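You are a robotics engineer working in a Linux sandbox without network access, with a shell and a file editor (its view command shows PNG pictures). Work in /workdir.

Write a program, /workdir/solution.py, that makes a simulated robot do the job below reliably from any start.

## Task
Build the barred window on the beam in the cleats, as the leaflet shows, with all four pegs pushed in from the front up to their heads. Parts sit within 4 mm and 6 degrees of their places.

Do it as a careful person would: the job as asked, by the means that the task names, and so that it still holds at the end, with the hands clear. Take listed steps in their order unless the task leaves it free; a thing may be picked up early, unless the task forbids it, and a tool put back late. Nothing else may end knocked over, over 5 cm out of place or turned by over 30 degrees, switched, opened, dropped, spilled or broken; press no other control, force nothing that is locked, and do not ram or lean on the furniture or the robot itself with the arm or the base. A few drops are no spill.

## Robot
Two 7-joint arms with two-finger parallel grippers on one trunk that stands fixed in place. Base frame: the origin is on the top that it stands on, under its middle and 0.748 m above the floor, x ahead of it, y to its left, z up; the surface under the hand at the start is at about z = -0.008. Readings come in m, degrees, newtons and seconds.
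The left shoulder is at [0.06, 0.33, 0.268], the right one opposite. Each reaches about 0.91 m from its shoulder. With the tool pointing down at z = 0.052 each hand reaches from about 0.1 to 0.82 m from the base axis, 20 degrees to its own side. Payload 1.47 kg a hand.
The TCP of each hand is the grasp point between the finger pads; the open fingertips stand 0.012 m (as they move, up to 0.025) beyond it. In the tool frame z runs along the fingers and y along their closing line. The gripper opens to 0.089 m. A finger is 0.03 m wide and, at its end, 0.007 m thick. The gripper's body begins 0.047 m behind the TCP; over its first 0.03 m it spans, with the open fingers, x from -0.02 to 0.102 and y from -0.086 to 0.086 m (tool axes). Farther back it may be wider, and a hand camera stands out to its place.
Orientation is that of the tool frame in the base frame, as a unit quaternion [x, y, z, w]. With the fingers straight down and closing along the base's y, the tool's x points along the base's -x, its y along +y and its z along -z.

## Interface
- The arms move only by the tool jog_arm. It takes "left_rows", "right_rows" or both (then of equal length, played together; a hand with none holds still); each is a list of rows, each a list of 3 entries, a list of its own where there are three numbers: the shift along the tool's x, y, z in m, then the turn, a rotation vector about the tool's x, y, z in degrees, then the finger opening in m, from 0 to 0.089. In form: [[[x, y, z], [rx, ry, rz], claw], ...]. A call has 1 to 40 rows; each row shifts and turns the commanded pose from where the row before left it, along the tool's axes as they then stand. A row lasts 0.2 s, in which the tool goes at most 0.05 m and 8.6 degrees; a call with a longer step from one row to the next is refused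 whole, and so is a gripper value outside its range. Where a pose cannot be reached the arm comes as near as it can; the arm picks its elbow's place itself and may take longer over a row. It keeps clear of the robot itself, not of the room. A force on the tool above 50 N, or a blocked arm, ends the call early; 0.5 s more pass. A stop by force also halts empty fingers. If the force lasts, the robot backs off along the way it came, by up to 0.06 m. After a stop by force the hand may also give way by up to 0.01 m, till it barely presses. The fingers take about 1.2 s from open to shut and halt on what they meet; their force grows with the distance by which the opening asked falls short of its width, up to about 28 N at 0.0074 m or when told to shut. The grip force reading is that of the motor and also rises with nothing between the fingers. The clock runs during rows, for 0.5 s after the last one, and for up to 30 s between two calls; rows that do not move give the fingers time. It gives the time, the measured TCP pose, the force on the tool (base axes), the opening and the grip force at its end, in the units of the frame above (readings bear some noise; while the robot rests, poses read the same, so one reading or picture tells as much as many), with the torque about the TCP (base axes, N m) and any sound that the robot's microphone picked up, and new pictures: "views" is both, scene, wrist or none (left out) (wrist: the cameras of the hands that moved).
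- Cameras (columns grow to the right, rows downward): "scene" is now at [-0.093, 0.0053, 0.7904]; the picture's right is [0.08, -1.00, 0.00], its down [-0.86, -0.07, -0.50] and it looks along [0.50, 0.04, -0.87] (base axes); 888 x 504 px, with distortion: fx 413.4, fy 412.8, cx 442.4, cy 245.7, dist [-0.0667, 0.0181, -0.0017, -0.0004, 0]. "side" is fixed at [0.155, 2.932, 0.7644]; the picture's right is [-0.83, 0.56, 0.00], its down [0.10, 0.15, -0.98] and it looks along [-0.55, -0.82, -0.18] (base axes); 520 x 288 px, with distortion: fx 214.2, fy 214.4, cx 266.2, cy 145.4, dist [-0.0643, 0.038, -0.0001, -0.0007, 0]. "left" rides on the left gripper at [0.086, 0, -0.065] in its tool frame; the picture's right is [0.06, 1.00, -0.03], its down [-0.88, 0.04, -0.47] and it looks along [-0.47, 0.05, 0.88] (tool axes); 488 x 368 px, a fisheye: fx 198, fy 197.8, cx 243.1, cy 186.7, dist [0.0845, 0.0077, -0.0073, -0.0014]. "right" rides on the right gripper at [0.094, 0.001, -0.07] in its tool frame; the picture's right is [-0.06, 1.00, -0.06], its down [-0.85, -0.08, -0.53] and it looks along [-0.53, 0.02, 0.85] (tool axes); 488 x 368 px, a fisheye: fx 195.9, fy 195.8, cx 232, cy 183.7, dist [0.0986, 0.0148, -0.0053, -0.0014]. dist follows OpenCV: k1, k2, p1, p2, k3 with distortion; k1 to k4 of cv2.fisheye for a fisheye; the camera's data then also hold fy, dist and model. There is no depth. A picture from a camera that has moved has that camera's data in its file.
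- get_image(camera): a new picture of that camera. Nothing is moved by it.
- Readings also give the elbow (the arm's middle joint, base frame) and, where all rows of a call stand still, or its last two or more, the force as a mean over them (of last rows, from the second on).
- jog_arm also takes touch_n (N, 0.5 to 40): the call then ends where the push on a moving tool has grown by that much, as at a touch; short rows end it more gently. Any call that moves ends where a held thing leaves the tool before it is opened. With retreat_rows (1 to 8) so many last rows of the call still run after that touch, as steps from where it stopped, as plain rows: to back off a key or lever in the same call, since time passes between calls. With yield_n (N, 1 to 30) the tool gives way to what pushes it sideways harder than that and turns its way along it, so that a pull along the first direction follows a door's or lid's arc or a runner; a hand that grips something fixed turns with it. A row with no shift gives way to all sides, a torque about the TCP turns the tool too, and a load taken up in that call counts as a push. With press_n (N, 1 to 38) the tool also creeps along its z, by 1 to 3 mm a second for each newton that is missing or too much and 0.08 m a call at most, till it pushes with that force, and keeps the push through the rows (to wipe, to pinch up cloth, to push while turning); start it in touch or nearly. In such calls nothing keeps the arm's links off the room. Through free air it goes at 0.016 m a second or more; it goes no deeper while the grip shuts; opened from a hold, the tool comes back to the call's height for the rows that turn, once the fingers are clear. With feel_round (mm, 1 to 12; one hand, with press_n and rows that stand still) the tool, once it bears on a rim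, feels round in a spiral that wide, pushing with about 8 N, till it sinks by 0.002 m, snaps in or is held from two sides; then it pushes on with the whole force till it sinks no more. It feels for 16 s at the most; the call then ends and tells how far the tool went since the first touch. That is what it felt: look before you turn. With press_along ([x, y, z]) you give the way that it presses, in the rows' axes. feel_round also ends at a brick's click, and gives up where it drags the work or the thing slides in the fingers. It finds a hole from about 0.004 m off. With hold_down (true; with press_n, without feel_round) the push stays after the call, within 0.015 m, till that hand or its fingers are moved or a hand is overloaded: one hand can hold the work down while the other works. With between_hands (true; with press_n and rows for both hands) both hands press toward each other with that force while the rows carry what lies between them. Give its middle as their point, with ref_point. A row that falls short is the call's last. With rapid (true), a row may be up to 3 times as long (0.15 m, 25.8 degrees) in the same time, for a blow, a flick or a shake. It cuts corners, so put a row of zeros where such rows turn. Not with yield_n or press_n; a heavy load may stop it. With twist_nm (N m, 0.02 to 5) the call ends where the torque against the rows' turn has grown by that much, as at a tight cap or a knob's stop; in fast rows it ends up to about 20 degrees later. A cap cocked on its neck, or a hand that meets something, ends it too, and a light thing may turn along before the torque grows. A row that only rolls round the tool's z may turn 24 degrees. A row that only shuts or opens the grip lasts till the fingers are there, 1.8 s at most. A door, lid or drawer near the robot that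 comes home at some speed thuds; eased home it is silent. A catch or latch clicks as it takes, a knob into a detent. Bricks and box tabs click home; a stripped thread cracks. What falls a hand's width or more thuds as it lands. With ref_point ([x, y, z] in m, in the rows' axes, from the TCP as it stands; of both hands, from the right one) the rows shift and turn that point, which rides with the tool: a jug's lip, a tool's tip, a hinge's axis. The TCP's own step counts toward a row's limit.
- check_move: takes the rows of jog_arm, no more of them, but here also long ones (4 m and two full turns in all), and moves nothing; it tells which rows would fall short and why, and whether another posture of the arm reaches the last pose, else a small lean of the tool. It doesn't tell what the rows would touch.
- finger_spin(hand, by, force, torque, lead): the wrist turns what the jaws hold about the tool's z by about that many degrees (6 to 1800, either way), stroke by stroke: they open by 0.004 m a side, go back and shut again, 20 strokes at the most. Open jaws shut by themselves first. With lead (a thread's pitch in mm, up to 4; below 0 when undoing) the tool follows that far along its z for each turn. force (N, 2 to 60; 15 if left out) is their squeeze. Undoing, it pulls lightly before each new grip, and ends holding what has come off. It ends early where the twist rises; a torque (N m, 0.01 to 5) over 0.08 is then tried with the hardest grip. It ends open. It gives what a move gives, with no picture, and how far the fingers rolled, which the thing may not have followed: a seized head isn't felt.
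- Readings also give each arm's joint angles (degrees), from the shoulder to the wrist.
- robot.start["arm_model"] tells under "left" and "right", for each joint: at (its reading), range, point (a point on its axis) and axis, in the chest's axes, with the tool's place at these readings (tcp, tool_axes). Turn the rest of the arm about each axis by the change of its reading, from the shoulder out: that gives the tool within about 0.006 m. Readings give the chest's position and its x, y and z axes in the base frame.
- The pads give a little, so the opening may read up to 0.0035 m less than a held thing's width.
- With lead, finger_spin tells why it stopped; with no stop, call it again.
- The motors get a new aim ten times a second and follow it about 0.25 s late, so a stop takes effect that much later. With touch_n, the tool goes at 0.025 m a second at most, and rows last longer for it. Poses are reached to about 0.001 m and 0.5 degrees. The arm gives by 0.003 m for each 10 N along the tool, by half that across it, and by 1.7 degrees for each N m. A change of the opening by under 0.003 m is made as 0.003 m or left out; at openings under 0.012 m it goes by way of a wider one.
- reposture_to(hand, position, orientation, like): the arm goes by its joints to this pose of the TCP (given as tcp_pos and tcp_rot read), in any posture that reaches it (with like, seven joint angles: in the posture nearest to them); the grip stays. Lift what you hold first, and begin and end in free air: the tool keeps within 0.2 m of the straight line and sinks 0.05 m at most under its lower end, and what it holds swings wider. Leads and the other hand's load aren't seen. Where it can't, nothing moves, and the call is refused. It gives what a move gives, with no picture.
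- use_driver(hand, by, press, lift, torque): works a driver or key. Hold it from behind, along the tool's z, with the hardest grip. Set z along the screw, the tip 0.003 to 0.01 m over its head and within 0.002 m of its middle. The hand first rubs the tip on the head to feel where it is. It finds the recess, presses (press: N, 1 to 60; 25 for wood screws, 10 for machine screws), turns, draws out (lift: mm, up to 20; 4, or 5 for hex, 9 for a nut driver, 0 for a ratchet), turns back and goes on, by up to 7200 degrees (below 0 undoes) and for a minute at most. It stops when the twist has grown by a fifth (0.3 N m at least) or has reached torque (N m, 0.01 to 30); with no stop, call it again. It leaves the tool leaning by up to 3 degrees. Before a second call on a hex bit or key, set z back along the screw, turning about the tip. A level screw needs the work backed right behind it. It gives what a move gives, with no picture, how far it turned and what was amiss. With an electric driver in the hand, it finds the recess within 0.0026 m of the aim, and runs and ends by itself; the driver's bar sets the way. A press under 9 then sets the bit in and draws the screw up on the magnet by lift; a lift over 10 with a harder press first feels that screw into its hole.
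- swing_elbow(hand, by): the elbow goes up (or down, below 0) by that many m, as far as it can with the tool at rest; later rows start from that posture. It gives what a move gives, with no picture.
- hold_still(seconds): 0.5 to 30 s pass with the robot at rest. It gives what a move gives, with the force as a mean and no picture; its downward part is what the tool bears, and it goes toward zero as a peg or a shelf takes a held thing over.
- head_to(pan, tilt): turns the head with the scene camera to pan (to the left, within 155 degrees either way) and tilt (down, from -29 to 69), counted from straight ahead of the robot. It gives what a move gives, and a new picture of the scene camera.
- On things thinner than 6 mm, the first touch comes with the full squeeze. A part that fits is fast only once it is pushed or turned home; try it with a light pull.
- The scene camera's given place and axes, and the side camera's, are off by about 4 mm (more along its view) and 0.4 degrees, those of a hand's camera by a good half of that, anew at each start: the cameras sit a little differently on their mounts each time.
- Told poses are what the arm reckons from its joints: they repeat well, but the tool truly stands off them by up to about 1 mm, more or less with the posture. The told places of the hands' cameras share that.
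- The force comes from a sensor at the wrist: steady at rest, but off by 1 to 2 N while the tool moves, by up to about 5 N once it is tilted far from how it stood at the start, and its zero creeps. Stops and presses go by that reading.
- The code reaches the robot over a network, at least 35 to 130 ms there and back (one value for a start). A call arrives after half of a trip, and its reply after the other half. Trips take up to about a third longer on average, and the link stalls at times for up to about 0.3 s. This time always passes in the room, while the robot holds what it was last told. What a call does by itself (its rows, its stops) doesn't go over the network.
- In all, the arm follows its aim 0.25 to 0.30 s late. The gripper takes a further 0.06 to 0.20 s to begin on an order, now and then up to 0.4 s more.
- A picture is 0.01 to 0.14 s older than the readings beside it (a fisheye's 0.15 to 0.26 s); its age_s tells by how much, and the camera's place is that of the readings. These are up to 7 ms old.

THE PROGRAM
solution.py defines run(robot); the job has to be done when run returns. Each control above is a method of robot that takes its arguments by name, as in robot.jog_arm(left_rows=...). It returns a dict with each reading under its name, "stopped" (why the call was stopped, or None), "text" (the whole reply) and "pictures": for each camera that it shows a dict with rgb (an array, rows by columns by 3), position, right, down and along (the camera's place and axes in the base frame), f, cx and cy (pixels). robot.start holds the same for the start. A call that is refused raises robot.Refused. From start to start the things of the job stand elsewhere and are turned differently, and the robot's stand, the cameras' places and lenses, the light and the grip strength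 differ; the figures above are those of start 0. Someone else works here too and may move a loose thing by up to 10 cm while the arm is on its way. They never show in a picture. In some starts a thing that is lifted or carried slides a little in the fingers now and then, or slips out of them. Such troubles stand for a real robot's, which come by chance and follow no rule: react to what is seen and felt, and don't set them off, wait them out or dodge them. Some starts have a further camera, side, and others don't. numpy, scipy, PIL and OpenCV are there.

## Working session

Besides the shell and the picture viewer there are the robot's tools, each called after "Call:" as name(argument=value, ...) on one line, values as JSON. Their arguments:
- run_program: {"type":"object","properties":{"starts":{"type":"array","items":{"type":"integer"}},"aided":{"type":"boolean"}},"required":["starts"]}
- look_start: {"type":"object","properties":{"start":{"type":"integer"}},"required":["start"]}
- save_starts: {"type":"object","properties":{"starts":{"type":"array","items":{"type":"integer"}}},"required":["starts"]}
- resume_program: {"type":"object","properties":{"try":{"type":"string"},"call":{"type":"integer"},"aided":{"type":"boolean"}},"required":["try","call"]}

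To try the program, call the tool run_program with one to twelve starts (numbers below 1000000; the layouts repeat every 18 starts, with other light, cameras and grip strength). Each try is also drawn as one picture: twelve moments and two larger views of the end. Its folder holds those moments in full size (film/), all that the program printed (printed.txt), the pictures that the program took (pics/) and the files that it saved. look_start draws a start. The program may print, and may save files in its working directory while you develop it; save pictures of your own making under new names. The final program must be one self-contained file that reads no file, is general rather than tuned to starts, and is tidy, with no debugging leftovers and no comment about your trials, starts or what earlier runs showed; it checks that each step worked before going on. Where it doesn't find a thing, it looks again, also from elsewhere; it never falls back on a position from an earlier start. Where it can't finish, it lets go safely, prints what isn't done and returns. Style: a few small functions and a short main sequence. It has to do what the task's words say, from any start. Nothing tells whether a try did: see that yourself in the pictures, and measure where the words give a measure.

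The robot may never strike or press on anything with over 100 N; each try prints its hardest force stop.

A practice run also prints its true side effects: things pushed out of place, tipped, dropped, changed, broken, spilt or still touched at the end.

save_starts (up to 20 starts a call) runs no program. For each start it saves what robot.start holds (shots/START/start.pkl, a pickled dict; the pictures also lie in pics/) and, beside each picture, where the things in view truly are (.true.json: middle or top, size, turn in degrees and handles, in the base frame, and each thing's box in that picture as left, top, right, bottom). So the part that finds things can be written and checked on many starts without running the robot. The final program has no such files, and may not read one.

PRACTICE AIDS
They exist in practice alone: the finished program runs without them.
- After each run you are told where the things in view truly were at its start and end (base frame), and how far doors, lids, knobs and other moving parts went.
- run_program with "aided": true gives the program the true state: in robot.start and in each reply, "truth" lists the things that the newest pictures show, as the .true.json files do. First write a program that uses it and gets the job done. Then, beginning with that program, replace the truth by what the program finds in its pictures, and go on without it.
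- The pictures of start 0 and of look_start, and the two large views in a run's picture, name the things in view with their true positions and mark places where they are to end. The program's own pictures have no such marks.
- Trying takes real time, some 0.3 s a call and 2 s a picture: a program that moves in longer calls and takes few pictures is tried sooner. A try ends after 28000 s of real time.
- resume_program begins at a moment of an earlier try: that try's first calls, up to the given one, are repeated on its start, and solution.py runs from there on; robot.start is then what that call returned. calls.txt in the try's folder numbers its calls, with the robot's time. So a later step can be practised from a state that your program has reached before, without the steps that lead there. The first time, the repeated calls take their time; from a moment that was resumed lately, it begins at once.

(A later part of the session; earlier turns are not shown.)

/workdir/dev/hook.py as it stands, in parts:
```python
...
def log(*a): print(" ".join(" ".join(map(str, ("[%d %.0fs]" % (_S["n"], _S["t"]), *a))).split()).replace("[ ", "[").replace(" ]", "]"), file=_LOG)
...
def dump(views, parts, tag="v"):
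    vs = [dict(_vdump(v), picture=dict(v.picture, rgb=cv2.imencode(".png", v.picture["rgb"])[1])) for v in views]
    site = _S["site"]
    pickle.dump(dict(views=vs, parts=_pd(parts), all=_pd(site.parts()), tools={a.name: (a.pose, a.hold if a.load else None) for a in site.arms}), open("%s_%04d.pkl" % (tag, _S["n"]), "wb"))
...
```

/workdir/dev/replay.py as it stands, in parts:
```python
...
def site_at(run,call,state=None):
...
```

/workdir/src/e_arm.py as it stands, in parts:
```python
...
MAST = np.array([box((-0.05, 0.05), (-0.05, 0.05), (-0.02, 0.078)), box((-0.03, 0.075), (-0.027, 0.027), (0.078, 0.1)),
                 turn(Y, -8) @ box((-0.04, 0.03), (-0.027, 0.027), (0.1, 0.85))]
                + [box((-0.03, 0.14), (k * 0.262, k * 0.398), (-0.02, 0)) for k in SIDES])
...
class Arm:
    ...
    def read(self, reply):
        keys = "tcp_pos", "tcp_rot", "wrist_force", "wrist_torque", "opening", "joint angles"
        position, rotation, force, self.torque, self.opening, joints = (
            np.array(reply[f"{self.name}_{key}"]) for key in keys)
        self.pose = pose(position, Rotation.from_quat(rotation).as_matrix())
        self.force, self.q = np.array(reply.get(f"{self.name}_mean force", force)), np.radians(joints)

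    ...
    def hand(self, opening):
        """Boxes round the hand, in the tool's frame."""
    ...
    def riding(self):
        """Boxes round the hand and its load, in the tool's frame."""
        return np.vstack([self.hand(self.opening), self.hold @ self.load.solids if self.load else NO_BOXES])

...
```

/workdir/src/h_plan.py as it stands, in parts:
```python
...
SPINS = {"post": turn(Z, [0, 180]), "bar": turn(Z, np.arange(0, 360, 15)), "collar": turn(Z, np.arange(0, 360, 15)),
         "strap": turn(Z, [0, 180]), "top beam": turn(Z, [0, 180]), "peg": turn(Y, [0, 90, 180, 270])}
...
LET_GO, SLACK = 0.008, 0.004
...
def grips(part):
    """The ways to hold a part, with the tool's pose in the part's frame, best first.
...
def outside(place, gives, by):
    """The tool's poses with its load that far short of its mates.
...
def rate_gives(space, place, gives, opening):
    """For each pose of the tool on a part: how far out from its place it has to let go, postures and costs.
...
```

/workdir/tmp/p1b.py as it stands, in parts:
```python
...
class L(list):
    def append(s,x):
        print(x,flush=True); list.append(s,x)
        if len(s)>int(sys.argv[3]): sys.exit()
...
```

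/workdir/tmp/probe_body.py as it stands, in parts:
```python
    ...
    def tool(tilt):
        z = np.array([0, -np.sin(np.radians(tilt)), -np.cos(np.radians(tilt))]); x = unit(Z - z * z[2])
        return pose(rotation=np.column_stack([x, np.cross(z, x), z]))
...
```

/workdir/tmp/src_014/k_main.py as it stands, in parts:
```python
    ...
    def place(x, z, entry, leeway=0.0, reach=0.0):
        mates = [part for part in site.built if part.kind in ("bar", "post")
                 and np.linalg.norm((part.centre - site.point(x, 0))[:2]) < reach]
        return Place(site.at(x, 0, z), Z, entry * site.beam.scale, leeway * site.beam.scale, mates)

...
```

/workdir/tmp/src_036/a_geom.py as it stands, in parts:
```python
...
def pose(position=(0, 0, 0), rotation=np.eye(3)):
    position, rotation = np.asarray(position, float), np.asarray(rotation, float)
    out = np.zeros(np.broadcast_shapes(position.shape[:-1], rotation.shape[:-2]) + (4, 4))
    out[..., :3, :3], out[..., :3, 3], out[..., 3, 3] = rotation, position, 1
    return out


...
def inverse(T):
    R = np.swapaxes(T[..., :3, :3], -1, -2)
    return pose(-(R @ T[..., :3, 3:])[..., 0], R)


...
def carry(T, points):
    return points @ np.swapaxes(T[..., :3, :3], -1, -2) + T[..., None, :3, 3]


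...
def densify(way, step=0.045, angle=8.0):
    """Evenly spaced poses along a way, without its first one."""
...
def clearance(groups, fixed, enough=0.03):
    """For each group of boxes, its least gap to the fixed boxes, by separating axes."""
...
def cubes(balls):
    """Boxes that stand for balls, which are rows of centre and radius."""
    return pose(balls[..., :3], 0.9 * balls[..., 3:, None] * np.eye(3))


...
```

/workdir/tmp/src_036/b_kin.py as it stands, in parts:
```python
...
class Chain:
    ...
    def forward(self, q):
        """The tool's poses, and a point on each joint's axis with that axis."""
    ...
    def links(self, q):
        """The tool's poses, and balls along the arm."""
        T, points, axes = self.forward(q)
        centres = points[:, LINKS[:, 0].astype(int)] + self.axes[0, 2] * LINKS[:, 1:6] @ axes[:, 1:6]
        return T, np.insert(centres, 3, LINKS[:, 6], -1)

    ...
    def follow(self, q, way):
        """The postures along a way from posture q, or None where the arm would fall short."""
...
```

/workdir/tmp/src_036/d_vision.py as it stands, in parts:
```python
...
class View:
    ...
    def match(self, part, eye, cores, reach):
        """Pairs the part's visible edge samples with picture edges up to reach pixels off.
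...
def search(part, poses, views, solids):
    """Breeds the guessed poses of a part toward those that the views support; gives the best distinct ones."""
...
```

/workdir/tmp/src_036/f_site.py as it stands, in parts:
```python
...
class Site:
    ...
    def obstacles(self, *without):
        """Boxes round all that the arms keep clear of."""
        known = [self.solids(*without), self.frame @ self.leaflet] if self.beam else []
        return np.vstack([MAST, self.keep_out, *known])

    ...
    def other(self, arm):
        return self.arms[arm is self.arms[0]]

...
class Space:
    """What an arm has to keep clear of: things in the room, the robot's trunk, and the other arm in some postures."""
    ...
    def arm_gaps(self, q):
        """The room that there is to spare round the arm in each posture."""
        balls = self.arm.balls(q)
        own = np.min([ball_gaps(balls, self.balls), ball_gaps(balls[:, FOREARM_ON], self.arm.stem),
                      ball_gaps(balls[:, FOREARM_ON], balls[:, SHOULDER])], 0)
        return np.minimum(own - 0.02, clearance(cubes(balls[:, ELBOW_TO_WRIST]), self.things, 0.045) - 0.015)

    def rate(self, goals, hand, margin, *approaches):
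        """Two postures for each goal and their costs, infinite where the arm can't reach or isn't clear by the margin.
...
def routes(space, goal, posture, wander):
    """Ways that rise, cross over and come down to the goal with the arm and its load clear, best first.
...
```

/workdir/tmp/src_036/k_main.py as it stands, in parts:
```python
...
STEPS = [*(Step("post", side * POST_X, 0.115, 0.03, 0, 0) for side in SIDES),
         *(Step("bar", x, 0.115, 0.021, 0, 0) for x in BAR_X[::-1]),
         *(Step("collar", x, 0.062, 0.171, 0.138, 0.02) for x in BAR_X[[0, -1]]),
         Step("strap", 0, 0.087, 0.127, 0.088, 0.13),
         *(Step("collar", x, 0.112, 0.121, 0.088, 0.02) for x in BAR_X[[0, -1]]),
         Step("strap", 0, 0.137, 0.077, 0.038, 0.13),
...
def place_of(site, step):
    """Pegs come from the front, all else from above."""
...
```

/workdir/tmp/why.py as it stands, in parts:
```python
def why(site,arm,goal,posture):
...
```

```bash
cd /workdir && cat > tmp/g5.py <<'EOF'
exec(open('/workdir/dev/replay.py').read())
site=site_at(sys.argv[1],int(sys.argv[2]))
step=STEPS[int(sys.argv[3])]; place=place_of(site,step); part=[p for p in site.loose if p.kind=='peg'][0]
W=inverse(site.beam.pose); seen=set(); arm=site.arms[1]
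space=Space(site,arm,site.obstacles(part)); print(place.veer, len(MAST))
for g in grips(part):
    key=g.tool.round(5).tobytes()
    if key in seen or g.penalty>0.5: continue
    seen.add(key)
    for give in SPINS['peg']@g.tool:
        T=W@place.seat@give
        if T[2,2]>-0.5: continue
        s=''
        for out in (0.021,0.03,0.045,0.054):
            H=pose(out*place.out)@place.seat@give@arm.hand(g.width+LET_GO)
            G=np.array([[clearance(h[None,None],b[None])[0] for b in space.boxes] for h in H])
            s+='  %.0f:%.0f%s'%(out*1000,G.min()*1000,np.array(np.unravel_index(G.argmin(),G.shape)))
        print('z',T[:3,2].round(2),'x',T[:3,0].round(1),s)
EOF
OMP_NUM_THREADS=1 python tmp/g5.py 036_start112 1094 16 | head -30
```

```text
0 5
z [-0.  0. -1.] x [-0. -1. -0.]   21:-29[ 2 30]  30:-20[ 2 30]  45:-5[ 2 30]  54:4[ 2 30]
z [-0. -0. -1.] x [-0.  1. -0.]   21:-35[ 2 30]  30:-28[ 2 30]  45:-33[ 3 30]  54:-33[ 3 30]
z [ 0.    0.21 -0.98] x [-0.  -1.  -0.2]   21:-6[ 2 30]  30:3[ 2 30]  45:4[3 1]  54:-2[3 1]
z [-0.   -0.21 -0.98] x [-0.  -1.   0.2]   21:-46[ 1 45]  30:-38[ 1 45]  45:-34[ 2 30]  54:-25[ 2 30]
z [ 0.   -0.21 -0.98] x [-0.   1.  -0.2]   21:-46[ 1 45]  30:-38[ 1 45]  45:-35[ 2 30]  54:-33[ 2 30]
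z [-0.    0.21 -0.98] x [-0.   1.   0.2]   21:-31[ 3 30]  30:-33[ 3 30]  45:-33[ 3 30]  54:-24[ 3 30]
z [ 0.    0.34 -0.94] x [-0.  -0.9 -0.3]   21:10[ 2 30]  30:5[3 1]  45:-10[3 1]  54:-19[3 1]
z [-0.   -0.34 -0.94] x [-0.  -0.9  0.3]   21:-61[ 1 45]  30:-65[ 1 45]  45:-51[ 1 45]  54:-42[ 1 45]
z [ 0.   -0.34 -0.94] x [-0.   0.9 -0.3]   21:-61[ 1 45]  30:-65[ 1 45]  45:-51[ 1 45]  54:-42[ 1 45]
z [-0.    0.34 -0.94] x [-0.   0.9  0.3]   21:-33[ 3 30]  30:-29[ 3 30]  45:-14[ 3 30]  54:-5[ 3 30]
z [-0.  0. -1.] x [-0. -1. -0.]   21:-29[ 2 30]  30:-20[ 2 30]  45:-5[ 2 30]  54:4[ 2 30]
z [-0. -0. -1.] x [-0.  1. -0.]   21:-35[ 2 30]  30:-28[ 2 30]  45:-33[ 3 30]  54:-33[ 3 30]
z [ 0.    0.21 -0.98] x [-0.  -1.  -0.2]   21:-6[ 2 30]  30:3[ 2 30]  45:5[3 1]  54:-1[3 1]
z [-0.   -0.21 -0.98] x [-0.  -1.   0.2]   21:-46[ 1 45]  30:-38[ 1 45]  45:-35[ 2 30]  54:-26[ 2 30]
z [ 0.   -0.21 -0.98] x [-0.   1.  -0.2]   21:-46[ 1 45]  30:-38[ 1 45]  45:-35[ 2 30]  54:-33[ 2 30]
z [-0.    0.21 -0.98] x [-0.   1.   0.2]   21:-31[ 3 30]  30:-33[ 3 30]  45:-33[ 3 30]  54:-24[ 3 30]
z [ 0.    0.34 -0.94] x [-0.  -0.9 -0.3]   21:11[ 2 30]  30:4[3 1]  45:-11[3 1]  54:-20[3 1]
z [-0.   -0.34 -0.94] x [-0.  -0.9  0.3]   21:-61[ 1 45]  30:-65[ 1 45]  45:-51[ 1 45]  54:-42[ 1 45]
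z [ 0.   -0.34 -0.94] x [-0.   0.9 -0.3]   21:-61[ 1 45]  30:-65[ 1 45]  45:-51[ 1 45]  54:-42[ 1 45]
z [-0.    0.34 -0.94] x [-0.   0.9  0.3]   21:-33[ 3 30]  30:-29[ 3 30]  45:-14[ 3 30]  54:-5[ 3 30]
```

```bash
cd /workdir && cat tmp/why.py; cat tmp/fake.py | head -80; cat src/b_kin.py
```

```text
def why(site,arm,goal,posture):
    space=Space(site,arm,site.obstacles(),site.other(arm).q[None]); riding=arm.riding()
    f=lambda *a:print(' '.join(' '.join(map(str,a)).split()).replace('. ',' '))
    f('from',np.degrees(arm.q).round(),arm.aim[:3,3].round(2),'z',arm.aim[:3,2].round(1),'to',np.degrees(posture).round(),goal[:3,3].round(2),'z',goal[:3,2].round(1))
    for height in (0,0.18,0.26,0.33,0.44):
        ends,q,reached=raised(arm,np.array([arm.aim,goal]),np.array([arm.q,posture]),height,0)
        swing=np.linspace(*q,int(np.abs(q[1]-q[0]).max()/0.4)+2)
        way=[arm.aim,ends[0],*arm.chain.forward(swing)[0][1:-1],ends[1],goal]; D=densify(way,0.012,5)
        gaps=space.hand_gaps(D,riding); k=gaps.argmin()
        t=arm.chain.follow(arm.q,way); r=None if t is None else space.arm_gaps(t); n=len(way)
        while t is None and n>2: n-=1; t=arm.chain.follow(arm.q,way[:n])
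        f(' ',height,'' if reached else 'UNREACHED','gap %.0f (%.0f,%.0f) at %d/%d'%(1000*gaps.min(),1000*gaps[0],1000*gaps[-1],k,len(gaps)),'room %.0f at %d/%d'%(1000*r.min(),r.argmin(),len(r)) if r is not None else 'fails in rise' if t is None else 'fails after %d/%d'%(n,len(way)), '' if t is None else np.degrees(t[-1]).round())
# a kinematic stand-in for the robot
exec(open('/workdir/dev/replay.py').read())
LAY={i:'021_start%d'%(36+i) for i in range(11)}; LAY.update({11:'025_start11',12:'014_start30',13:'014_start31',**{i:'025_start%d'%i for i in range(16,18)},14:'028_start50',15:'028_start51',4:'028_start58'})
EV=[]
def log(*a):
    if a[0] in('TROUBLE','NOWAY','NO WATCHER') or VERB: EV.append(' '.join(map(str,a[:99 if VERB else 2])).replace('TROUBLE ','!'))
    if a[0]=='goto' and float(a[2].split()[1])>5: EV.append('poorview%s'%a[2].split()[1])
VERB=0
def ok(arm,trail):
    sp=Space(SITE,arm,MAST,SITE.other(arm).q[None]); g=sp.arm_gaps(trail); return g.min()>min(-0.002,g[0]-0.001)
def _move(arm,*way,**k):
    t=arm.chain.follow(arm.q,[arm.aim,*way])
    if t is None or not ok(arm,t): EV.append('STOP'); return False
    arm.q=arm.chain.solve(t[-1:],way[-1],4)[0][0]; arm.aim=arm.pose=way[-1]; return True
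def _would(arm,way):
    t=arm.chain.follow(arm.q,[arm.aim,*way]); r=t is not None and ok(arm,t)
    if not r: EV.append('x')
    return "" if r else "no"
def _rep(arm,q):
    if not ok(arm,np.linspace(arm.q,q,20)): EV.append('r'); return False
    arm.q=q; arm.aim=arm.pose=arm.chain.forward(q[None])[0][0]; return True
def _grip(arm,o): arm.opening=o if o or not (arm.load or getattr(arm,'taking',0)) else arm.width
def _push(arm,by,f,t=0): arm.move(pose(by*(1 if arm.load else 0.3))@arm.aim); arm.pushed=True
Arm.move,Arm.objection,Arm.reposture,Arm.grip,Arm.push=_move,_would,_rep,_grip,_push
Site.view=lambda s,a:None
confirm=lambda *a,**k:0.8
sight_in=lambda site,arm,place:place.seat
follow_board=lambda *a:None
_take,_press=take,press_home
def take(site,p):
    EV.append('%s%.1f(%.0f,%.0f%s)%s'%(p.arm.name[0].upper(),p.cost,lean(-(p.part.pose@p.take)[:3,2]),lean(-(p.place.seat@p.give)[:3,2]),',g%.1f'%p.grip.penalty if p.grip.penalty>1 else '','' if p.place.entry else 'stop'))
    p.arm.width=p.grip.width; p.arm.taking=1
    try: _take(site,p)
    finally: p.arm.taking=0
def press_home(site,part,place,f): _press(site,part,place,f); part.pose=place.seat
seen_out=lambda site,part,place,views:((part.pose-place.seat)[:3,3]@place.out if part.kind=='peg' else 0) if np.linalg.norm(np.cross((part.pose-place.seat)[:3,3],place.out))<0.005 else None
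def look_for(site,p):
    if p.kind=='peg': p.pose=shift(*p.centre[:2],ground(p.centre,site.frame@FLOORS)+.0076)@turn(Z,np.degrees(np.arctan2(-p.pose[0,1],p.pose[1,1])))
    site.lost.remove(p); site.loose.append(p); site.keep_out=NO_BOXES
save=lambda s:None
feel_length=lambda *a:None
_sd=set_down
def set_down(site,arm,place):
    p=_sd(site,arm,place); p.pose=place.seat; return p
_eh=empty_hands
def empty_hands(site):
    if sum(e[0]=="!" for e in EV)>2: raise TimeoutError
    _eh(site)
def start_site(l,upto=0):
    global SITE
    r=LAY.get(l,l); SITE=site=site_at(r,int(sorted(glob.glob('/workdir/runs/%s/state_*'%r))[0][-8:-4]))
    if r=='025_start11': site.loose.append(Part('post',site.at(.318,.083,.105),site.beam.scale))
    while missing(site,'peg'): site.loose.append(Part('peg',site.at(.045*missing(site,'peg')-.11,-.098,.008),site.beam.scale))
    for step in STEPS[:upto]:
        p=[p for p in site.loose if p.kind==step.kind][0]; site.loose.remove(p); site.built.append(p.moved(place_of(site,step).seat))
    return site
if __name__=='__main__':
  for l in sys.argv[1:]:
    K0=int(os.environ.get('K',0)); site=start_site(int(l) if l.isdigit() else l,K0); t=time.time(); out='%s n=%d:'%(l,len(site.loose))
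    for k,step in enumerate(STEPS[K0:],K0):
        EV.clear()
        try:
            if step.kind=='bar': persist(site,clear_top_beam)
            persist(site,build_in,step)
        except (Trouble,TimeoutError):
            EV[:]=EV[:8]+['FAIL']
            for a in site.arms: a.load=None
            p=([p for p in site.loose if p.kind==step.kind] or [None])[0]
            if p: site.loose.remove(p)
            site.built.append(Part(step.kind,place_of(site,step).seat,site.beam.scale))
        if len(EV)>1+(k==2) or not re.match(r'[LR][012]\.',EV[-1]) or 'g' in EV[-1]: out+=' | %d%s '%(k,step.kind[:2])+' '.join(EV)
        if os.environ.get('V'): print(k,EV[:12],round(time.time()-t),flush=True)
    print(re.sub(r'[ xr]{6,}',lambda m:'~%d '%m[0].count('x'),out.replace(' x','x').replace('NOWAY left','NL').replace('NOWAY right','NR')),'%.0fs'%(time.time()-t),flush=True)


# ---------------------------------------------------------------- arm kinematics

LINKS = np.array(  # balls along an arm: a joint, offsets from it along the axes of joints 1 to 5, and a radius
    [(1, aside, up, 0, 0, 0, 0.05) for up, aside in [*product((0, 0.06, 0.12), (0, 0.07)), (0.18, 0), (0.24, 0)]]
    + [(3, 0, 0, aside, 0, 0, 0.047) for aside in (0.03, -0.02, -0.07)] + [(5, 0, 0, -0.06, -0.27, 0, 0.048)]
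    + [(5, 0, 0, 0, -back, 0, 0.046) for back in (0.24, 0.18, 0.12, 0.06, 0)] + [(5, 0, 0, 0, 0, -0.045, 0.04)])
SHOULDER, ELBOW, FOREARM_ON, ELBOW_TO_WRIST = slice(6), slice(6, 13), slice(13, None), slice(6, len(LINKS))


class Chain:
    """Kinematics of one arm, for many postures at once (angles in radians)."""

    def __init__(self, model, chest):
        self.rest = np.radians(model["at"])
        self.low, self.high = np.radians(model["range"]).T
        self.low[3] = 0.6  # short of where the elbow is stretched
        self.points = carry(chest, np.array(model["point"]))
        self.axes = unit(np.array(model["axis"])) @ chest[:3, :3].T
        self.tool = chest @ tidy(pose(model["tcp"], np.transpose(model["tool_axes"])))
        self.shoulder = self.points[0]

    def forward(self, q):
        """The tool's poses, and a point on each joint's axis with that axis."""
        T, points, axes = np.tile(np.eye(4), (len(q), 1, 1)), [], []
        for point, axis, angle in zip(self.points, self.axes, (q - self.rest).T):
            points.append(T[:, :3, :3] @ point + T[:, :3, 3])
            axes.append(T[:, :3, :3] @ axis)
            R = Rotation.from_rotvec(angle[:, None] * axis).as_matrix()
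            T = T @ pose(point - R @ point, R)
        return T @ self.tool, np.stack(points, 1), np.stack(axes, 1)

    def links(self, q):
        """The tool's poses, and balls along the arm."""
        T, points, axes = self.forward(q)
        centres = points[:, LINKS[:, 0].astype(int)] + self.axes[0, 2] * LINKS[:, 1:6] @ axes[:, 1:6]
        return T, np.insert(centres, 3, LINKS[:, 6], -1)

    def strain(self, q):
        """How awkward postures are: joints near their ends, the elbow swung out."""
        room = np.minimum(q - self.low, self.high - q)
        return (np.maximum(0, 1 - room / 0.4) ** 2).sum(-1) + 0.5 * q[..., 2] ** 2 + 0.1 * q[..., 4] ** 2

    def solve(self, q, goals, rounds, relax=0.0):
        """Damped least-squares steps toward the goals; gives the postures and how far they miss."""
        low, high = self.low + 0.06, self.high - 0.06
        for left in range(rounds, -1, -1):
            T, points, axes = self.forward(q)
            error = np.hstack([goals[..., :3, 3] - T[:, :3, 3], 0.25 * rotvec(goals @ inverse(T))])
            if not left:
                return q, np.linalg.norm(error, axis=1)
            J = np.concatenate([np.cross(axes, T[:, None, :3, 3] - points), 0.25 * axes], 2).transpose(0, 2, 1)
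            wish = np.zeros_like(q)
            if relax and left > 4:
                slope = (self.strain(q[:, None] + 1e-3 * np.eye(7)) - self.strain(q)[:, None]) / 1e-3
                wish = np.clip(-relax * slope, -0.2, 0.2)
            for _ in range(2):
                rest = error[..., None] - J @ wish[..., None]
                step = wish + (J.transpose(0, 2, 1) @ np.linalg.solve(
                    J @ J.transpose(0, 2, 1) + 1e-4 * np.eye(6), rest))[..., 0]
                J = J * ~(((q <= low) & (step < 0)) | ((q >= high) & (step > 0)))[:, None]
            q = np.clip(q + step / np.maximum(1, np.abs(step).max(1, keepdims=True) / 0.4), low, high)

    def postures(self, goals):
        """For each goal, easy postures with the wrist wound either way, and their strain (inf: no reach).

        Close to the shoulder, the wrist may have to be turned over.
        """
        goals = np.repeat(goals, 2, 0)
        away = goals[:, :3, 3] - 0.25 * goals[:, :3, 2] - self.shoulder
        q, strain, todo = np.zeros((len(goals), 7)), np.full(len(goals), np.inf), np.ones(len(goals), bool)
        for bend in ((-10, 0, 110, 0, 70), (-10, 0, 160, 140, -25), (-10, 0, 160, -140, -25)):
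            seeds = np.radians([(0, *bend, wound) for wound in (-100, 100)] * (len(goals) // 2))
            seeds[:, 0] = np.arctan2(away[:, 1], away[:, 0]) * np.sign(self.axes[0, 2])
            q[todo], miss = self.solve(seeds[todo], goals[todo], 26, relax=0.25)
            strain[todo] = np.where(miss < 0.001, self.strain(q[todo]), np.inf)
            todo = np.isinf(strain) & (np.linalg.norm(away, axis=1) < 0.24)
            if not todo.any():
                break
        return q.reshape(-1, 2, 7), strain.reshape(-1, 2)

    def shifted(self, q, by):
        """The posture near q that shifts the tool by that much."""
        return self.solve(q[None], pose(by) @ self.forward(q[None])[0], 6)[0][0]

    def follow(self, q, way):
        """The postures along a way from posture q, or None where the arm would fall short."""
        trail = [q[None]]
        for goal in densify(way, 0.05, 12):
            q, miss = self.solve(trail[-1], goal, 3)
            if miss[0] > 0.002:
                return None
            trail.append(q)
        return np.concatenate(trail)
```

```bash
cd /workdir && cat > tmp/g6.py <<'EOF'
exec(open('/workdir/dev/replay.py').read()); exec(open('/workdir/tmp/why.py').read())
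for call,k in ((1121,1),(1305,0)):
    site=site_at('036_start112',call); arm=site.arms[k]; place=place_of(site,STEPS[16])
    part=site.loose[0]; site.loose=[part]; arm.load=part
    g=[g for g in grips(part) if abs(g.penalty-1.347)<0.01]
    for gg in g:
      gives=SPINS['peg']@gg.tool
      _,q,c=rate_gives(Space(site,arm,site.obstacles()),place,gives,arm.opening) if not setattr(arm,'hold',inverse(gives[0])) else 0
      if np.isfinite(c).any(): break
    i,j=np.unravel_index(c.argmin(),c.shape); arm.hold=inverse(gives[i])
    why(site,arm,outside(place,gives[i],place.hover),q[i,j])
print(np.degrees([arm.chain.low,arm.chain.high]).round())
EOF
OMP_NUM_THREADS=1 python tmp/g6.py
```

```text
from [ 2 38 -5 100 -19 90 160.] [ 0.44 -0.43 0.06] z [-0.7 -0.3 -0.6] to [ 58 -8 -3 165 126 20 -150.] [ 0.2 -0.05 0.05] z [ 0.1 0.6 -0.8]
0 gap -59 (4,9) at 56/71 room -48 at 32/34 [-34 65 88 178 47 -53 -96.]
0.18 gap -28 (4,9) at 47/82 room -11 at 31/34 [ 20 -15 46 169 131 25 -140.]
0.26 gap -0 (4,9) at 78/91 room -39 at 32/38 [ 20 -16 47 169 131 25 -139.]
0.33 gap -0 (4,9) at 90/103 room -42 at 34/40 [ 22 -15 44 169 131 25 -141.]
0.44 gap -0 (4,9) at 107/120 room -28 at 38/43 [ 22 -15 44 169 131 25 -141.]
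from [ -33 44 -36 101 45 98 -169.] [0.34 0.63 0.05] z [ 0.1 -0.8 -0.6] to [ 88 36 -17 102 -7 78 156.] [ 0.2 -0.05 0.05] z [ 0.1 0.6 -0.8]
0 gap -59 (28,9) at 66/77 room -79 at 31/33 [133 67 -72 104 38 89 125.]
0.18 gap -50 (30,9) at 74/95 room -56 at 28/35 [123 49 -55 105 20 80 139.]
0.26 gap -89 (30,9) at 81/108 room -68 at 30/39 [111 40 -40 106 8 77 149.]
0.33 gap -109 (30,9) at 88/119 room -80 at 32/41 [110 39 -38 106 7 77 149.]
0.44 gap -116 (30,9) at 103/144 room -96 at 33/43 [135 73 -77 103 43 93 122.]
[[-175. -116. -175.   34. -175.  -95. -175.]
 [ 175.  118.  175.  181.  175.  178.  175.]]
```

```bash
cd /workdir && grep -n "leant\|hardest press" runs/036_start105/log.txt | head -2 | cut -c1-420; n=$(grep -n "leant\|hardest press" runs/036_start105/log.txt | head -1 | cut -d: -f1); sed -n "$((n-6)),$((n+2))p" runs/036_start105/log.txt | sed -E 's/ M \[[^]]*\]//; s/ e \[[^]]*\] \[[^]]*\]//' | cut -c1-260; echo; grep -h "leant" runs/0{25,26,27,28,29,33,36}_*/log.txt -H | sed -E 's/ M \[[^]]*\]//; s/ e \[[^]]*\] \[[^]]*\]//; s/ F \[[^]]*\]//; s/runs.//; s/.log.txt//; s/; the commanded pose is now the measured one//; s/, .hardest.*//' | cut -c1-260
```

```text
1550:[1426 2150s] jog right 34 p [263.4 -81.5 253.8] t65 e [76.5 51.7 52.2] [-3.1 -0.1 2.5] F [-1.2 2.5 3.] M [-0.55 -0.14 -0.12] w 0.0 q [100 -82 21 181 -42 95 102] stopped in row 30 (right hand): the arm was blocked (upper arm on something outside); the commanded pose is now the measured one ['the right upper arm leant on something, up to 203 N', 'hardest press of base, trunk or arm so far: 193 N']
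1555:[1429 2153s] jog right 6 p [264.8 -79.7 268.3] t65 e [1.4 1.9 -230.7] [-0. 0.2 -0.1] F [-1.9 1.6 2.6] M [-0.47 -0.14 -0.18] w 0.0 q [100 -83 20 179 -44 97 101] stopped in row 2 (right hand): the arm was blocked (upper arm on something outside); the commanded pose is now the measured one ['the right upper arm leant on something, up to 100 N', 'hardest press of base, trunk or arm so far: 193 N']
[1418 2135s] goto left 0.1 0.5 870 566
[1420 2137s] jog left 1 p [-501. 136.2 367.4] t0 F [0.1 0.3 -1.] w 0.0 q [-17 14 -4 77 1 90 119]
[1421 2139s] rep left 0 p [123.7 -57.2 329.2] t31 F [0. 0.5 -1.3] w 0.0 q [40 -29 18 137 22 42 155]
[1423 2140s] jog left 3 p [123.5 -56.8 306.8] t31 F [0.2 0.2 -0.9] w 0.0 q [41 -28 18 140 23 38 154]
[1424 2140s] pic left
[1424 2140s] goto right 0.2 0.2 1283 683
[1426 2150s] jog right 34 p [263.4 -81.5 253.8] t65 F [-1.2 2.5 3.] w 0.0 q [100 -82 21 181 -42 95 102] stopped in row 30 (right hand): the arm was blocked (upper arm on something outside); the commanded pose is now the measured one ['the right upper arm leant
[1426 2150s] TROUBLE the arm was stopped on its way
[1426 2150s] goto left 0.1 0.2 1641 791

026_start40:[1041 1642s] jog left 22 {'touch_n': 4} p [66.3 97.3 40.3] t9 w 14.7 q [67 15 -26 136 31 28 95] stopped in row 20 (left hand): the arm was blocked (hand on something outside) ['the left wrist leant on something, up to 57 N'
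028_start58:[992 1759s] jog left 24 p [-185.2 -92.8 175.2] t53 w 15.1 q [57 86 -112 150 48 148 154] stopped in row 21 (left hand): the arm was blocked (upper arm on something outside) ['the left upper arm leant on something, up to 23 N']
036_start105:[1426 2150s] jog right 34 p [263.4 -81.5 253.8] t65 w 0.0 q [100 -82 21 181 -42 95 102] stopped in row 30 (right hand): the arm was blocked (upper arm on something outside) ['the right upper arm leant on something, up to 203 N'
036_start105:[1429 2153s] jog right 6 p [264.8 -79.7 268.3] t65 w 0.0 q [100 -83 20 179 -44 97 101] stopped in row 2 (right hand): the arm was blocked (upper arm on something outside) ['the right upper arm leant on something, up to 100 N'
036_start107:[1215 2134s] jog left 22 p [64.2 -270.7 142.4] t44 w 0.0 q [146 -78 -74 156 -29 101 -108] ['the left forearm leant on something, up to 35 N'
036_start107:[1218 2148s] jog left 5 p [64. -271.4 323.5] t44 w 0.0 q [152 -73 -49 136 -3 115 -97] ['the left forearm leant on something, up to 27 N'
036_start112:[1316 2033s] jog left 20 p [152.1 -107.3 184.5] t52 w 14.9 q [27 72 91 89 -50 140 -151] stopped in row 17 (left hand): the arm was blocked (forearm on something outside) ['the left forearm leant on something, up to 44 N'
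036_start112:[1370 2145s] jog left 22 p [139.5 -105.7 182.] t53 w 14.9 q [25 73 92 92 -50 140 -150] stopped in row 19 (left hand): the arm was blocked (forearm on something outside) ['the left forearm leant on something, up to 27 N'
036_start112:[1375 2150s] jog left 36 p [139.3 -104.8 183.3] t52 w 14.9 q [25 76 94 91 -51 142 -148] stopped in row 1 (left hand): the arm was blocked (forearm on something outside) ['the left forearm leant on something, up to 19 N'
036_start112:[1376 2150s] jog left 1 p [139.3 -104.9 183.3] t52 w 14.9 q [25 76 94 91 -51 142 -147] ['the left forearm leant on something, up to 14 N'
036_start112:[1378 2157s] jog left 29 p [-155.1 81.7 269.] t55 w 14.9 q [-16 31 39 82 -9 128 -44] ['the left forearm leant on something, up to 14 N'
036_start116:[1085 1751s] jog right 25 p [618.5 -152.3 489.5] t22 w 28.9 q [12 -68 -17 114 -4 114 -155] stopped in row 5 (right hand): the arm was blocked (forearm on something outside) ['the right forearm leant on something, up to 36 N']
036_start116:[1087 1754s] jog right 10 p [540.6 40.9 358.6] t0 w 28.9 q [3 -34 -2 124 -1 89 -119] ['the right forearm leant on something, up to 12 N']
036_start117:[875 1447s] jog right 22 {'touch_n': 4} p [391.8 -151.1 23.7] t20 w 15.9 q [-163 -78 90 133 -93 -62 166] stopped in row 21 (right hand): TOUCH ['the right upper arm leant on something, up to 32 N'
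036_start117:[876 1448s] jog right 1 p [391.1 -150.8 23.3] t20 w 24.1 q [-163 -78 91 133 -93 -62 166] ['the right upper arm leant on something, up to 13 N'
036_start117:[877 1450s] jog right 7 p [386.5 -149.6 67.9] t20 w 24.1 q [-161 -76 84 132 -100 -66 168] ['the right upper arm leant on something, up to 13 N'
```

```bash
cd /workdir && cat > tmp/k1.py <<'EOF'
exec(open('/workdir/dev/replay.py').read())
np.set_printoptions(precision=3,suppress=True,linewidth=200)
for run,call in [('036_start105',1426),('036_start107',1215),('036_start112',1316),('036_start116',1085),('036_start117',875),('028_start58',992),('026_start40',1041)]:
    site=site_at(run,call); W=inverse(site.beam.pose)
    l=[l for l in open('/workdir/runs/%s/log.txt'%run) if l.startswith('[%d '%call)][0]
    arm=site.arms[' right ' in l[:30]]; things=site.obstacles()
    b=arm.chain.links(arm.q[None])[1][0]
    G=np.array([[clearance(cubes(x[None])[None],t[None],0.2)[0] for t in things] for x in b])
    i,j=np.unravel_index(G.argmin(),G.shape)
    print(run,call,arm.name,np.degrees(arm.q).round(),'gap %.3f ball %d thing %d/%d'%(G.min(),i,j-len(MAST),len(things)-len(MAST)),'ball base',b[i,:3],'win',carry(W,b[i:i+1,:3])[0],'scale %.3f'%site.beam.scale)
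    w=carry(W,b[:,:3]); print('    max x %.3f (ball %d)  min base x %.3f'%((w[:,0]+b[:,3]).max(),(w[:,0]+b[:,3]).argmax(),(b[:,0]-b[:,3]).min()), 'beam',site.beam.centre,'yaw %.0f'%np.degrees(np.arctan2(site.beam.pose[1,1],site.beam.pose[0,1])))
    print('    before',np.degrees(site_at(run,call-1).arms[arm.name=='right'].q).round())
EOF
OMP_NUM_THREADS=1 python tmp/k1.py; grep -n "def cubes" -A4 src/a_geom.py; grep -n "def clearance" -A32 src/a_geom.py
```

```text
036_start105 1426 right [100. -82.  21. 181. -42.  95. 102.] gap -0.010 ball 8 thing 3/46 ball base [ 0.064 -0.619  0.347] win [ 0.702 -0.165  0.346] scale 0.944
    max x 0.749 (ball 8)  min base x -0.059 beam [0.347 0.045 0.001] yaw -10
    before [ 81.  12.   7. 127. -40. 106.  -7.]
036_start107 1215 left [ 146.  -78.  -74.  156.  -29.  101. -108.] gap 0.013 ball 10 thing 42/46 ball base [0.346 0.439 0.277] win [-0.198  0.008  0.27 ] scale 0.935
    max x 0.187 (ball 17)  min base x -0.029 beam [0.323 0.242 0.007] yaw -4
    before [134. -49.   6. 160.   8.  94.   6.]
036_start112 1316 left [  27.   72.   91.   89.  -50.  140. -151.] gap 0.033 ball 10 thing 42/46 ball base [0.303 0.146 0.293] win [-0.035 -0.015  0.291] scale 0.936
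    max x 0.358 (ball 17)  min base x -0.022 beam [0.313 0.11  0.002] yaw -8
    before [   1.   41.   70.   54.    0.  162. -136.]
036_start116 1085 right [  12.  -68.  -17.  114.   -4.  114. -155.] gap 0.016 ball 17 thing 3/46 ball base [ 0.022 -0.501  0.694] win [ 0.721 -0.293  0.685] scale 0.985
    max x 0.761 (ball 17)  min base x -0.234 beam [0.334 0.212 0.009] yaw -2
    before [  -7.  -73.  -16.  115.   -5.  113. -156.]
036_start117 875 right [-163.  -78.   90.  133.  -93.  -62.  166.] gap 0.021 ball 8 thing 42/46 ball base [ 0.355 -0.295  0.3  ] win [ 0.056 -0.003  0.292] scale 0.994
    max x 0.439 (ball 17)  min base x 0.010 beam [ 0.346 -0.24   0.007] yaw 13
    before [-162.  -78.   85.  132.  -98.  -66.  168.]
028_start58 992 left [  57.   86. -112.  150.   48.  148.  154.] gap 0.020 ball 8 thing 44/46 ball base [0.27  0.117 0.28 ] win [-0.001 -0.044  0.278] scale 0.937
    max x 0.066 (ball 10)  min base x -0.049 beam [0.313 0.11  0.003] yaw -8
    before [ 86. -82. -73. 128.  68.  28. 175.]
137:def cubes(balls):
138-    """Boxes that stand for balls, which are rows of centre and radius."""
139-    return pose(balls[..., :3], 0.9 * balls[..., 3:, None] * np.eye(3))
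140-
141-
118:def clearance(groups, fixed, enough=0.03):
119-    """For each group of boxes, its least gap to the fixed boxes, by separating axes."""
120-    def gaps(axes):
121-        return (np.abs(axes @ (cb[j] - ca[i])[..., None]) - np.abs(axes @ Ra[i]) @ ha[i][..., None]
122-                - np.abs(axes @ Rb[j]) @ hb[j][..., None]).max((1, 2), initial=-1)
123-
124-    ca, Ra, ha = box_parts(groups.reshape(-1, 4, 4))
125-    cb, Rb, hb = box_parts(fixed)
126-    reach_a, reach_b = (np.abs(Ra) @ ha[..., None])[..., 0], (np.abs(Rb) @ hb[..., None])[..., 0] + enough
127-    limits = zip(np.hstack([reach_a + ca, reach_a - ca]).T, np.hstack([cb - reach_b, -cb - reach_b]).T.copy())
128-    i, j = np.nonzero(np.all([high[:, None] > low for high, low in limits], 0))
129-    near = gaps(Rb[j].transpose(0, 2, 1)) < enough
130-    i, j, least = i[near], j[near], np.full(len(groups), enough)
131-    A, B = Ra[i].transpose(0, 2, 1), Rb[j].transpose(0, 2, 1)
132-    crossed = np.cross(A[:, :, None], B[:, None]).reshape(-1, 9, 3) + 1e-6 * Z
133-    np.minimum.at(least, i // groups.shape[1], gaps(np.concatenate([A, B, unit(crossed)], 1)))
134-    return least
135-
136-
137-def cubes(balls):
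138-    """Boxes that stand for balls, which are rows of centre and radius."""
139-    return pose(balls[..., :3], 0.9 * balls[..., 3:, None] * np.eye(3))
140-
141-
142-def ball_gaps(a, b):
143-    """The least gaps between groups of balls."""
144-    squares = ((a[..., :3] ** 2).sum(-1)[..., None] + (b[..., :3] ** 2).sum(-1)[..., None, :]
145-               - 2 * a[..., :3] @ np.swapaxes(b[..., :3], -1, -2))
146-    return (np.sqrt(np.abs(squares)) - a[..., 3:] - b[..., None, :, 3]).min((-1, -2))
147-
148-
149-def hidden(eye, points, boxes, slack=0.002):
150-    """Which points lie behind one of the boxes, as seen from the eye."""Traceback (most recent call last):
  File "/workdir/tmp/k1.py", line 4, in <module>
    site=site_at(run,call); W=inverse(site.beam.pose)
  File "<string>", line 7, in site_at
IndexError: list index out of range
```

```bash
cd /workdir && cat > tmp/k2.py <<'EOF'
exec(open('/workdir/dev/replay.py').read())
np.set_printoptions(precision=3,suppress=True,linewidth=200)
for run,call in [('036_start105',1426),('036_start107',1215)]:
    l=[l for l in open('/workdir/runs/%s/log.txt'%run) if l.startswith('[%d '%call)][0]; k=' right ' in l[:30]
    s1=site_at(run,call); W=s1.beam.pose; T=inverse(W)@s1.arms[k].pose
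    e,r=[np.array(list(map(float,g.split()))) for g in re.search(r' e \[(.*?)\] \[(.*?)\]',l).groups()]
    goal=W@pose(T[:3,3]-e/1000,Rotation.from_rotvec(-np.radians(r)).as_matrix()@T[:3,:3])
    site=site_at(run,call-1); arm=site.arms[k]
    space=Space(site,arm,site.obstacles(),site.other(arm).q[None])
    q,c=space.rate(goal[None],arm.riding(),0.015); print(run,'actual',np.degrees(s1.arms[k].q).round(),'postures',np.degrees(q[0]).round(),c)
    print('wrist dist',np.linalg.norm(goal[:3,3]-0.25*goal[:3,2]-arm.chain.shoulder))
    for j in (0,1):
      for cost,way,bj in routes(space,goal,q[0,j],0)[:2]:
        t=arm.chain.follow(arm.q,way)
        print(' route',j,round(cost),len(densify(way,0.045)),bj is not None)
        if t is not None and j==c[0].argmin(): print(np.c_[np.degrees(t).round(),space.arm_gaps(t)*1000][::4].round().astype(int))
EOF
OMP_NUM_THREADS=1 python tmp/k2.py
```

```text
036_start105 actual [100. -82.  21. 181. -42.  95. 102.] postures [[ 172.  -64.  -50.  173.  -61.  135. -172.]
 [ 113.  -28.    1.  165.  -54.   90.  142.]] [[  inf 0.254]]
wrist dist 0.25293269541903524
036_start107 actual [ 146.  -78.  -74.  156.  -29.  101. -108.] postures [[  87.  -26.  -16.  159.    8.   88. -161.]
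 [  21.  -36.   49.  157.   27.   98.  172.]] [[0.371   inf]]
wrist dist 0.28994507017946264
```

```bash
cd /workdir && cat > tmp/k3.py <<'EOF'
exec(open('/workdir/dev/replay.py').read())
np.set_printoptions(precision=3,suppress=True,linewidth=200)
data=[]
for d in sorted(glob.glob('/workdir/runs/036_*')+glob.glob('/workdir/runs/033_*')):
    run=d.split('/')[-1]; site=site_at(run,300); last={}
    for l in open(d+'/log.txt'):
        m=re.match(r'\[(\d+) \d+s\] (jog|rep) (\w+) (\d+) .* q \[([^\]]*)\]',l)
        if not m: continue
        q=np.radians(list(map(float,m[5].split()))); arm=site.arms[m[3]=='right']
        if m[2]=='jog' and int(m[4])>=4 and m[3] in last and 'touch' not in l and 'stopped' not in l:
            T=arm.chain.forward(np.array([last[m[3]],q]))[0]; n=len(densify(T,0.045))
            if int(m[4]) in (n,n+2) and n>=4: data.append((run,int(m[1]),arm.chain,last[m[3]],q,T,n))
        last[m[3]]=q
pickle.dump([(r,c,ch.__dict__,a,b,T,n) for r,c,ch,a,b,T,n in data],open('/workdir/tmp/straight.pkl','wb'))
res=[]
for run,call,ch,a,b,T,n in data:
    t=ch.follow(a,T)
    if t is None: print(run,call,'None',np.degrees(a).round(),np.degrees(b).round()); continue
    e=np.linalg.norm(np.diff(ch.links(np.array([t[-1],b]))[1][:,6:11,:3],axis=0),axis=-1).max()
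    res.append((e,run,call,n,np.degrees(a).round().astype(int),np.degrees(b).round().astype(int),np.degrees(t[-1]).round().astype(int)))
res.sort(key=lambda r:-r[0]); print(len(res),np.percentile([r[0] for r in res],[50,90,99]))
for r in res[:14]: print('%.3f'%r[0],*r[1:])
EOF
OMP_NUM_THREADS=1 python tmp/k3.py | tail -25
```

```text
033_start91 1094 None [-70. -37. 143. 135. -15. -37.  32.] [ 24. -45.  43. 131.  51.  39. -30.]
033_start91 1188 None [ 54. -24.  26. 142.  22.  14. -13.] [126.  48. -63. 129. -47. -41.  71.]
033_start91 1198 None [126.  48. -63. 129. -47. -41.  71.] [ 169.   61. -139.  118. -109.  -78.  134.]
033_start91 1280 None [ 45. -39.  24. 122.  22.  49. -10.] [-75. -31. 148. 135. -17. -29.  29.]
033_start91 1283 None [-75. -31. 148. 135. -17. -29.  29.] [ 49. -26.  28. 133.  18.  25.  -6.]
033_start91 1470 None [  82.   13.  -10.  136.  -40.  -14. -147.] [ -47.   36.  133.  137.  -50.   33. -146.]
036_start103 928 None [ 65.   0.  17. 158.  49. -21. 154.] [ 85. -11.  -9. 114. 159. -42.  31.]
036_start107 498 None [ 62. -15.  12. 136.  10.  14. 171.] [ 73.  19.   6. 126.  25. -10. 157.]
036_start107 724 None [  90.   20.   -3.   90.  122.  -29. -108.] [ 90.  34.  -6. 120.  41. -35. -17.]
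036_start115 864 None [123.  38. -55. 132. -36. -24.  63.] [144. -34. -46. 118. -56.  56.  52.]
1440 [0.001 0.004 0.031]
0.344 036_start110 1154 10 [ -56  -35  -18  128 -122  -91   85] [  30  -61 -143  155 -158  -28   21] [-63  55 -27 166 -98 -83 -41]
0.241 036_start101 957 7 [-136  -46   37  136   55  133  173] [-156  -76   96  159   94  130  141] [-165  -29  102  160   77   86  144]
0.190 033_start91 1089 9 [ 42 -40  33 134  34  34 -17] [-70 -37 143 135 -15 -37  32] [ 44  42  46 131  36 -45 -46]
0.173 036_start116 1181 6 [  31  -14   29  157   21   90 -173] [  98  -38  -30  130   19  126 -133] [  37  -32   15  127   20  137 -166]
0.170 033_start65 885 8 [  89   10   -9   86  153  -33 -145] [ 65  50  21 102  41 -36 -40] [ 111   56  -42   88  151    6 -112]
0.148 036_start107 1555 7 [ -14  -74 -128  167    3   72  -89] [ -22 -100  -47  171   58   56  -46] [-41 -80 -41 169  73  80 -56]
0.090 036_start105 561 7 [ 76   5   3 133   1  41 -56] [-25  19 116  99 -16  89 -41] [ 75  -7   2 100   1  87 -56]
0.069 033_start79 1106 8 [ 64 -32  57 118 129 -92 -81] [ 10 -54 114 155 134 -36 -29] [  2 -41 122 158 120 -46 -14]
0.063 033_start79 1038 9 [ 167  -46 -103  164  -64  102 -144] [ 153  -57  -34  123  -13  166 -143] [ 140  -51  -27  125  -26  162 -167]
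0.041 033_start91 1376 9 [ 42  37  48 129  45 -31 -57] [ 59 -31  13 128  18  40 -16] [ 44 -33  24 127  30  43 -24]
0.035 036_start107 1444 6 [ -35   23   -7  166 -120  -54  -11] [ -30  -17  -19  144 -146  -95   38] [ -10  -20  -36  143 -148  -92   44]
0.033 036_start116 861 6 [ -46  -38    0  153 -135  -90   56] [ -36   22  -29  176 -115  -51  -25] [ -52   20  -15  175 -119  -46  -21]
0.033 036_start116 993 5 [ -11   10  -52  176 -123  -55   -8] [ -20  -40  -16  150 -141  -80   71] [ -10  -42  -21  149 -144  -76   77]
0.032 033_start84 917 10 [ -9  50 -23 158 -94 -78 -29] [  23  -26  -60  120 -142  -95   71] [  30  -32  -62  119 -145  -91   77]
```

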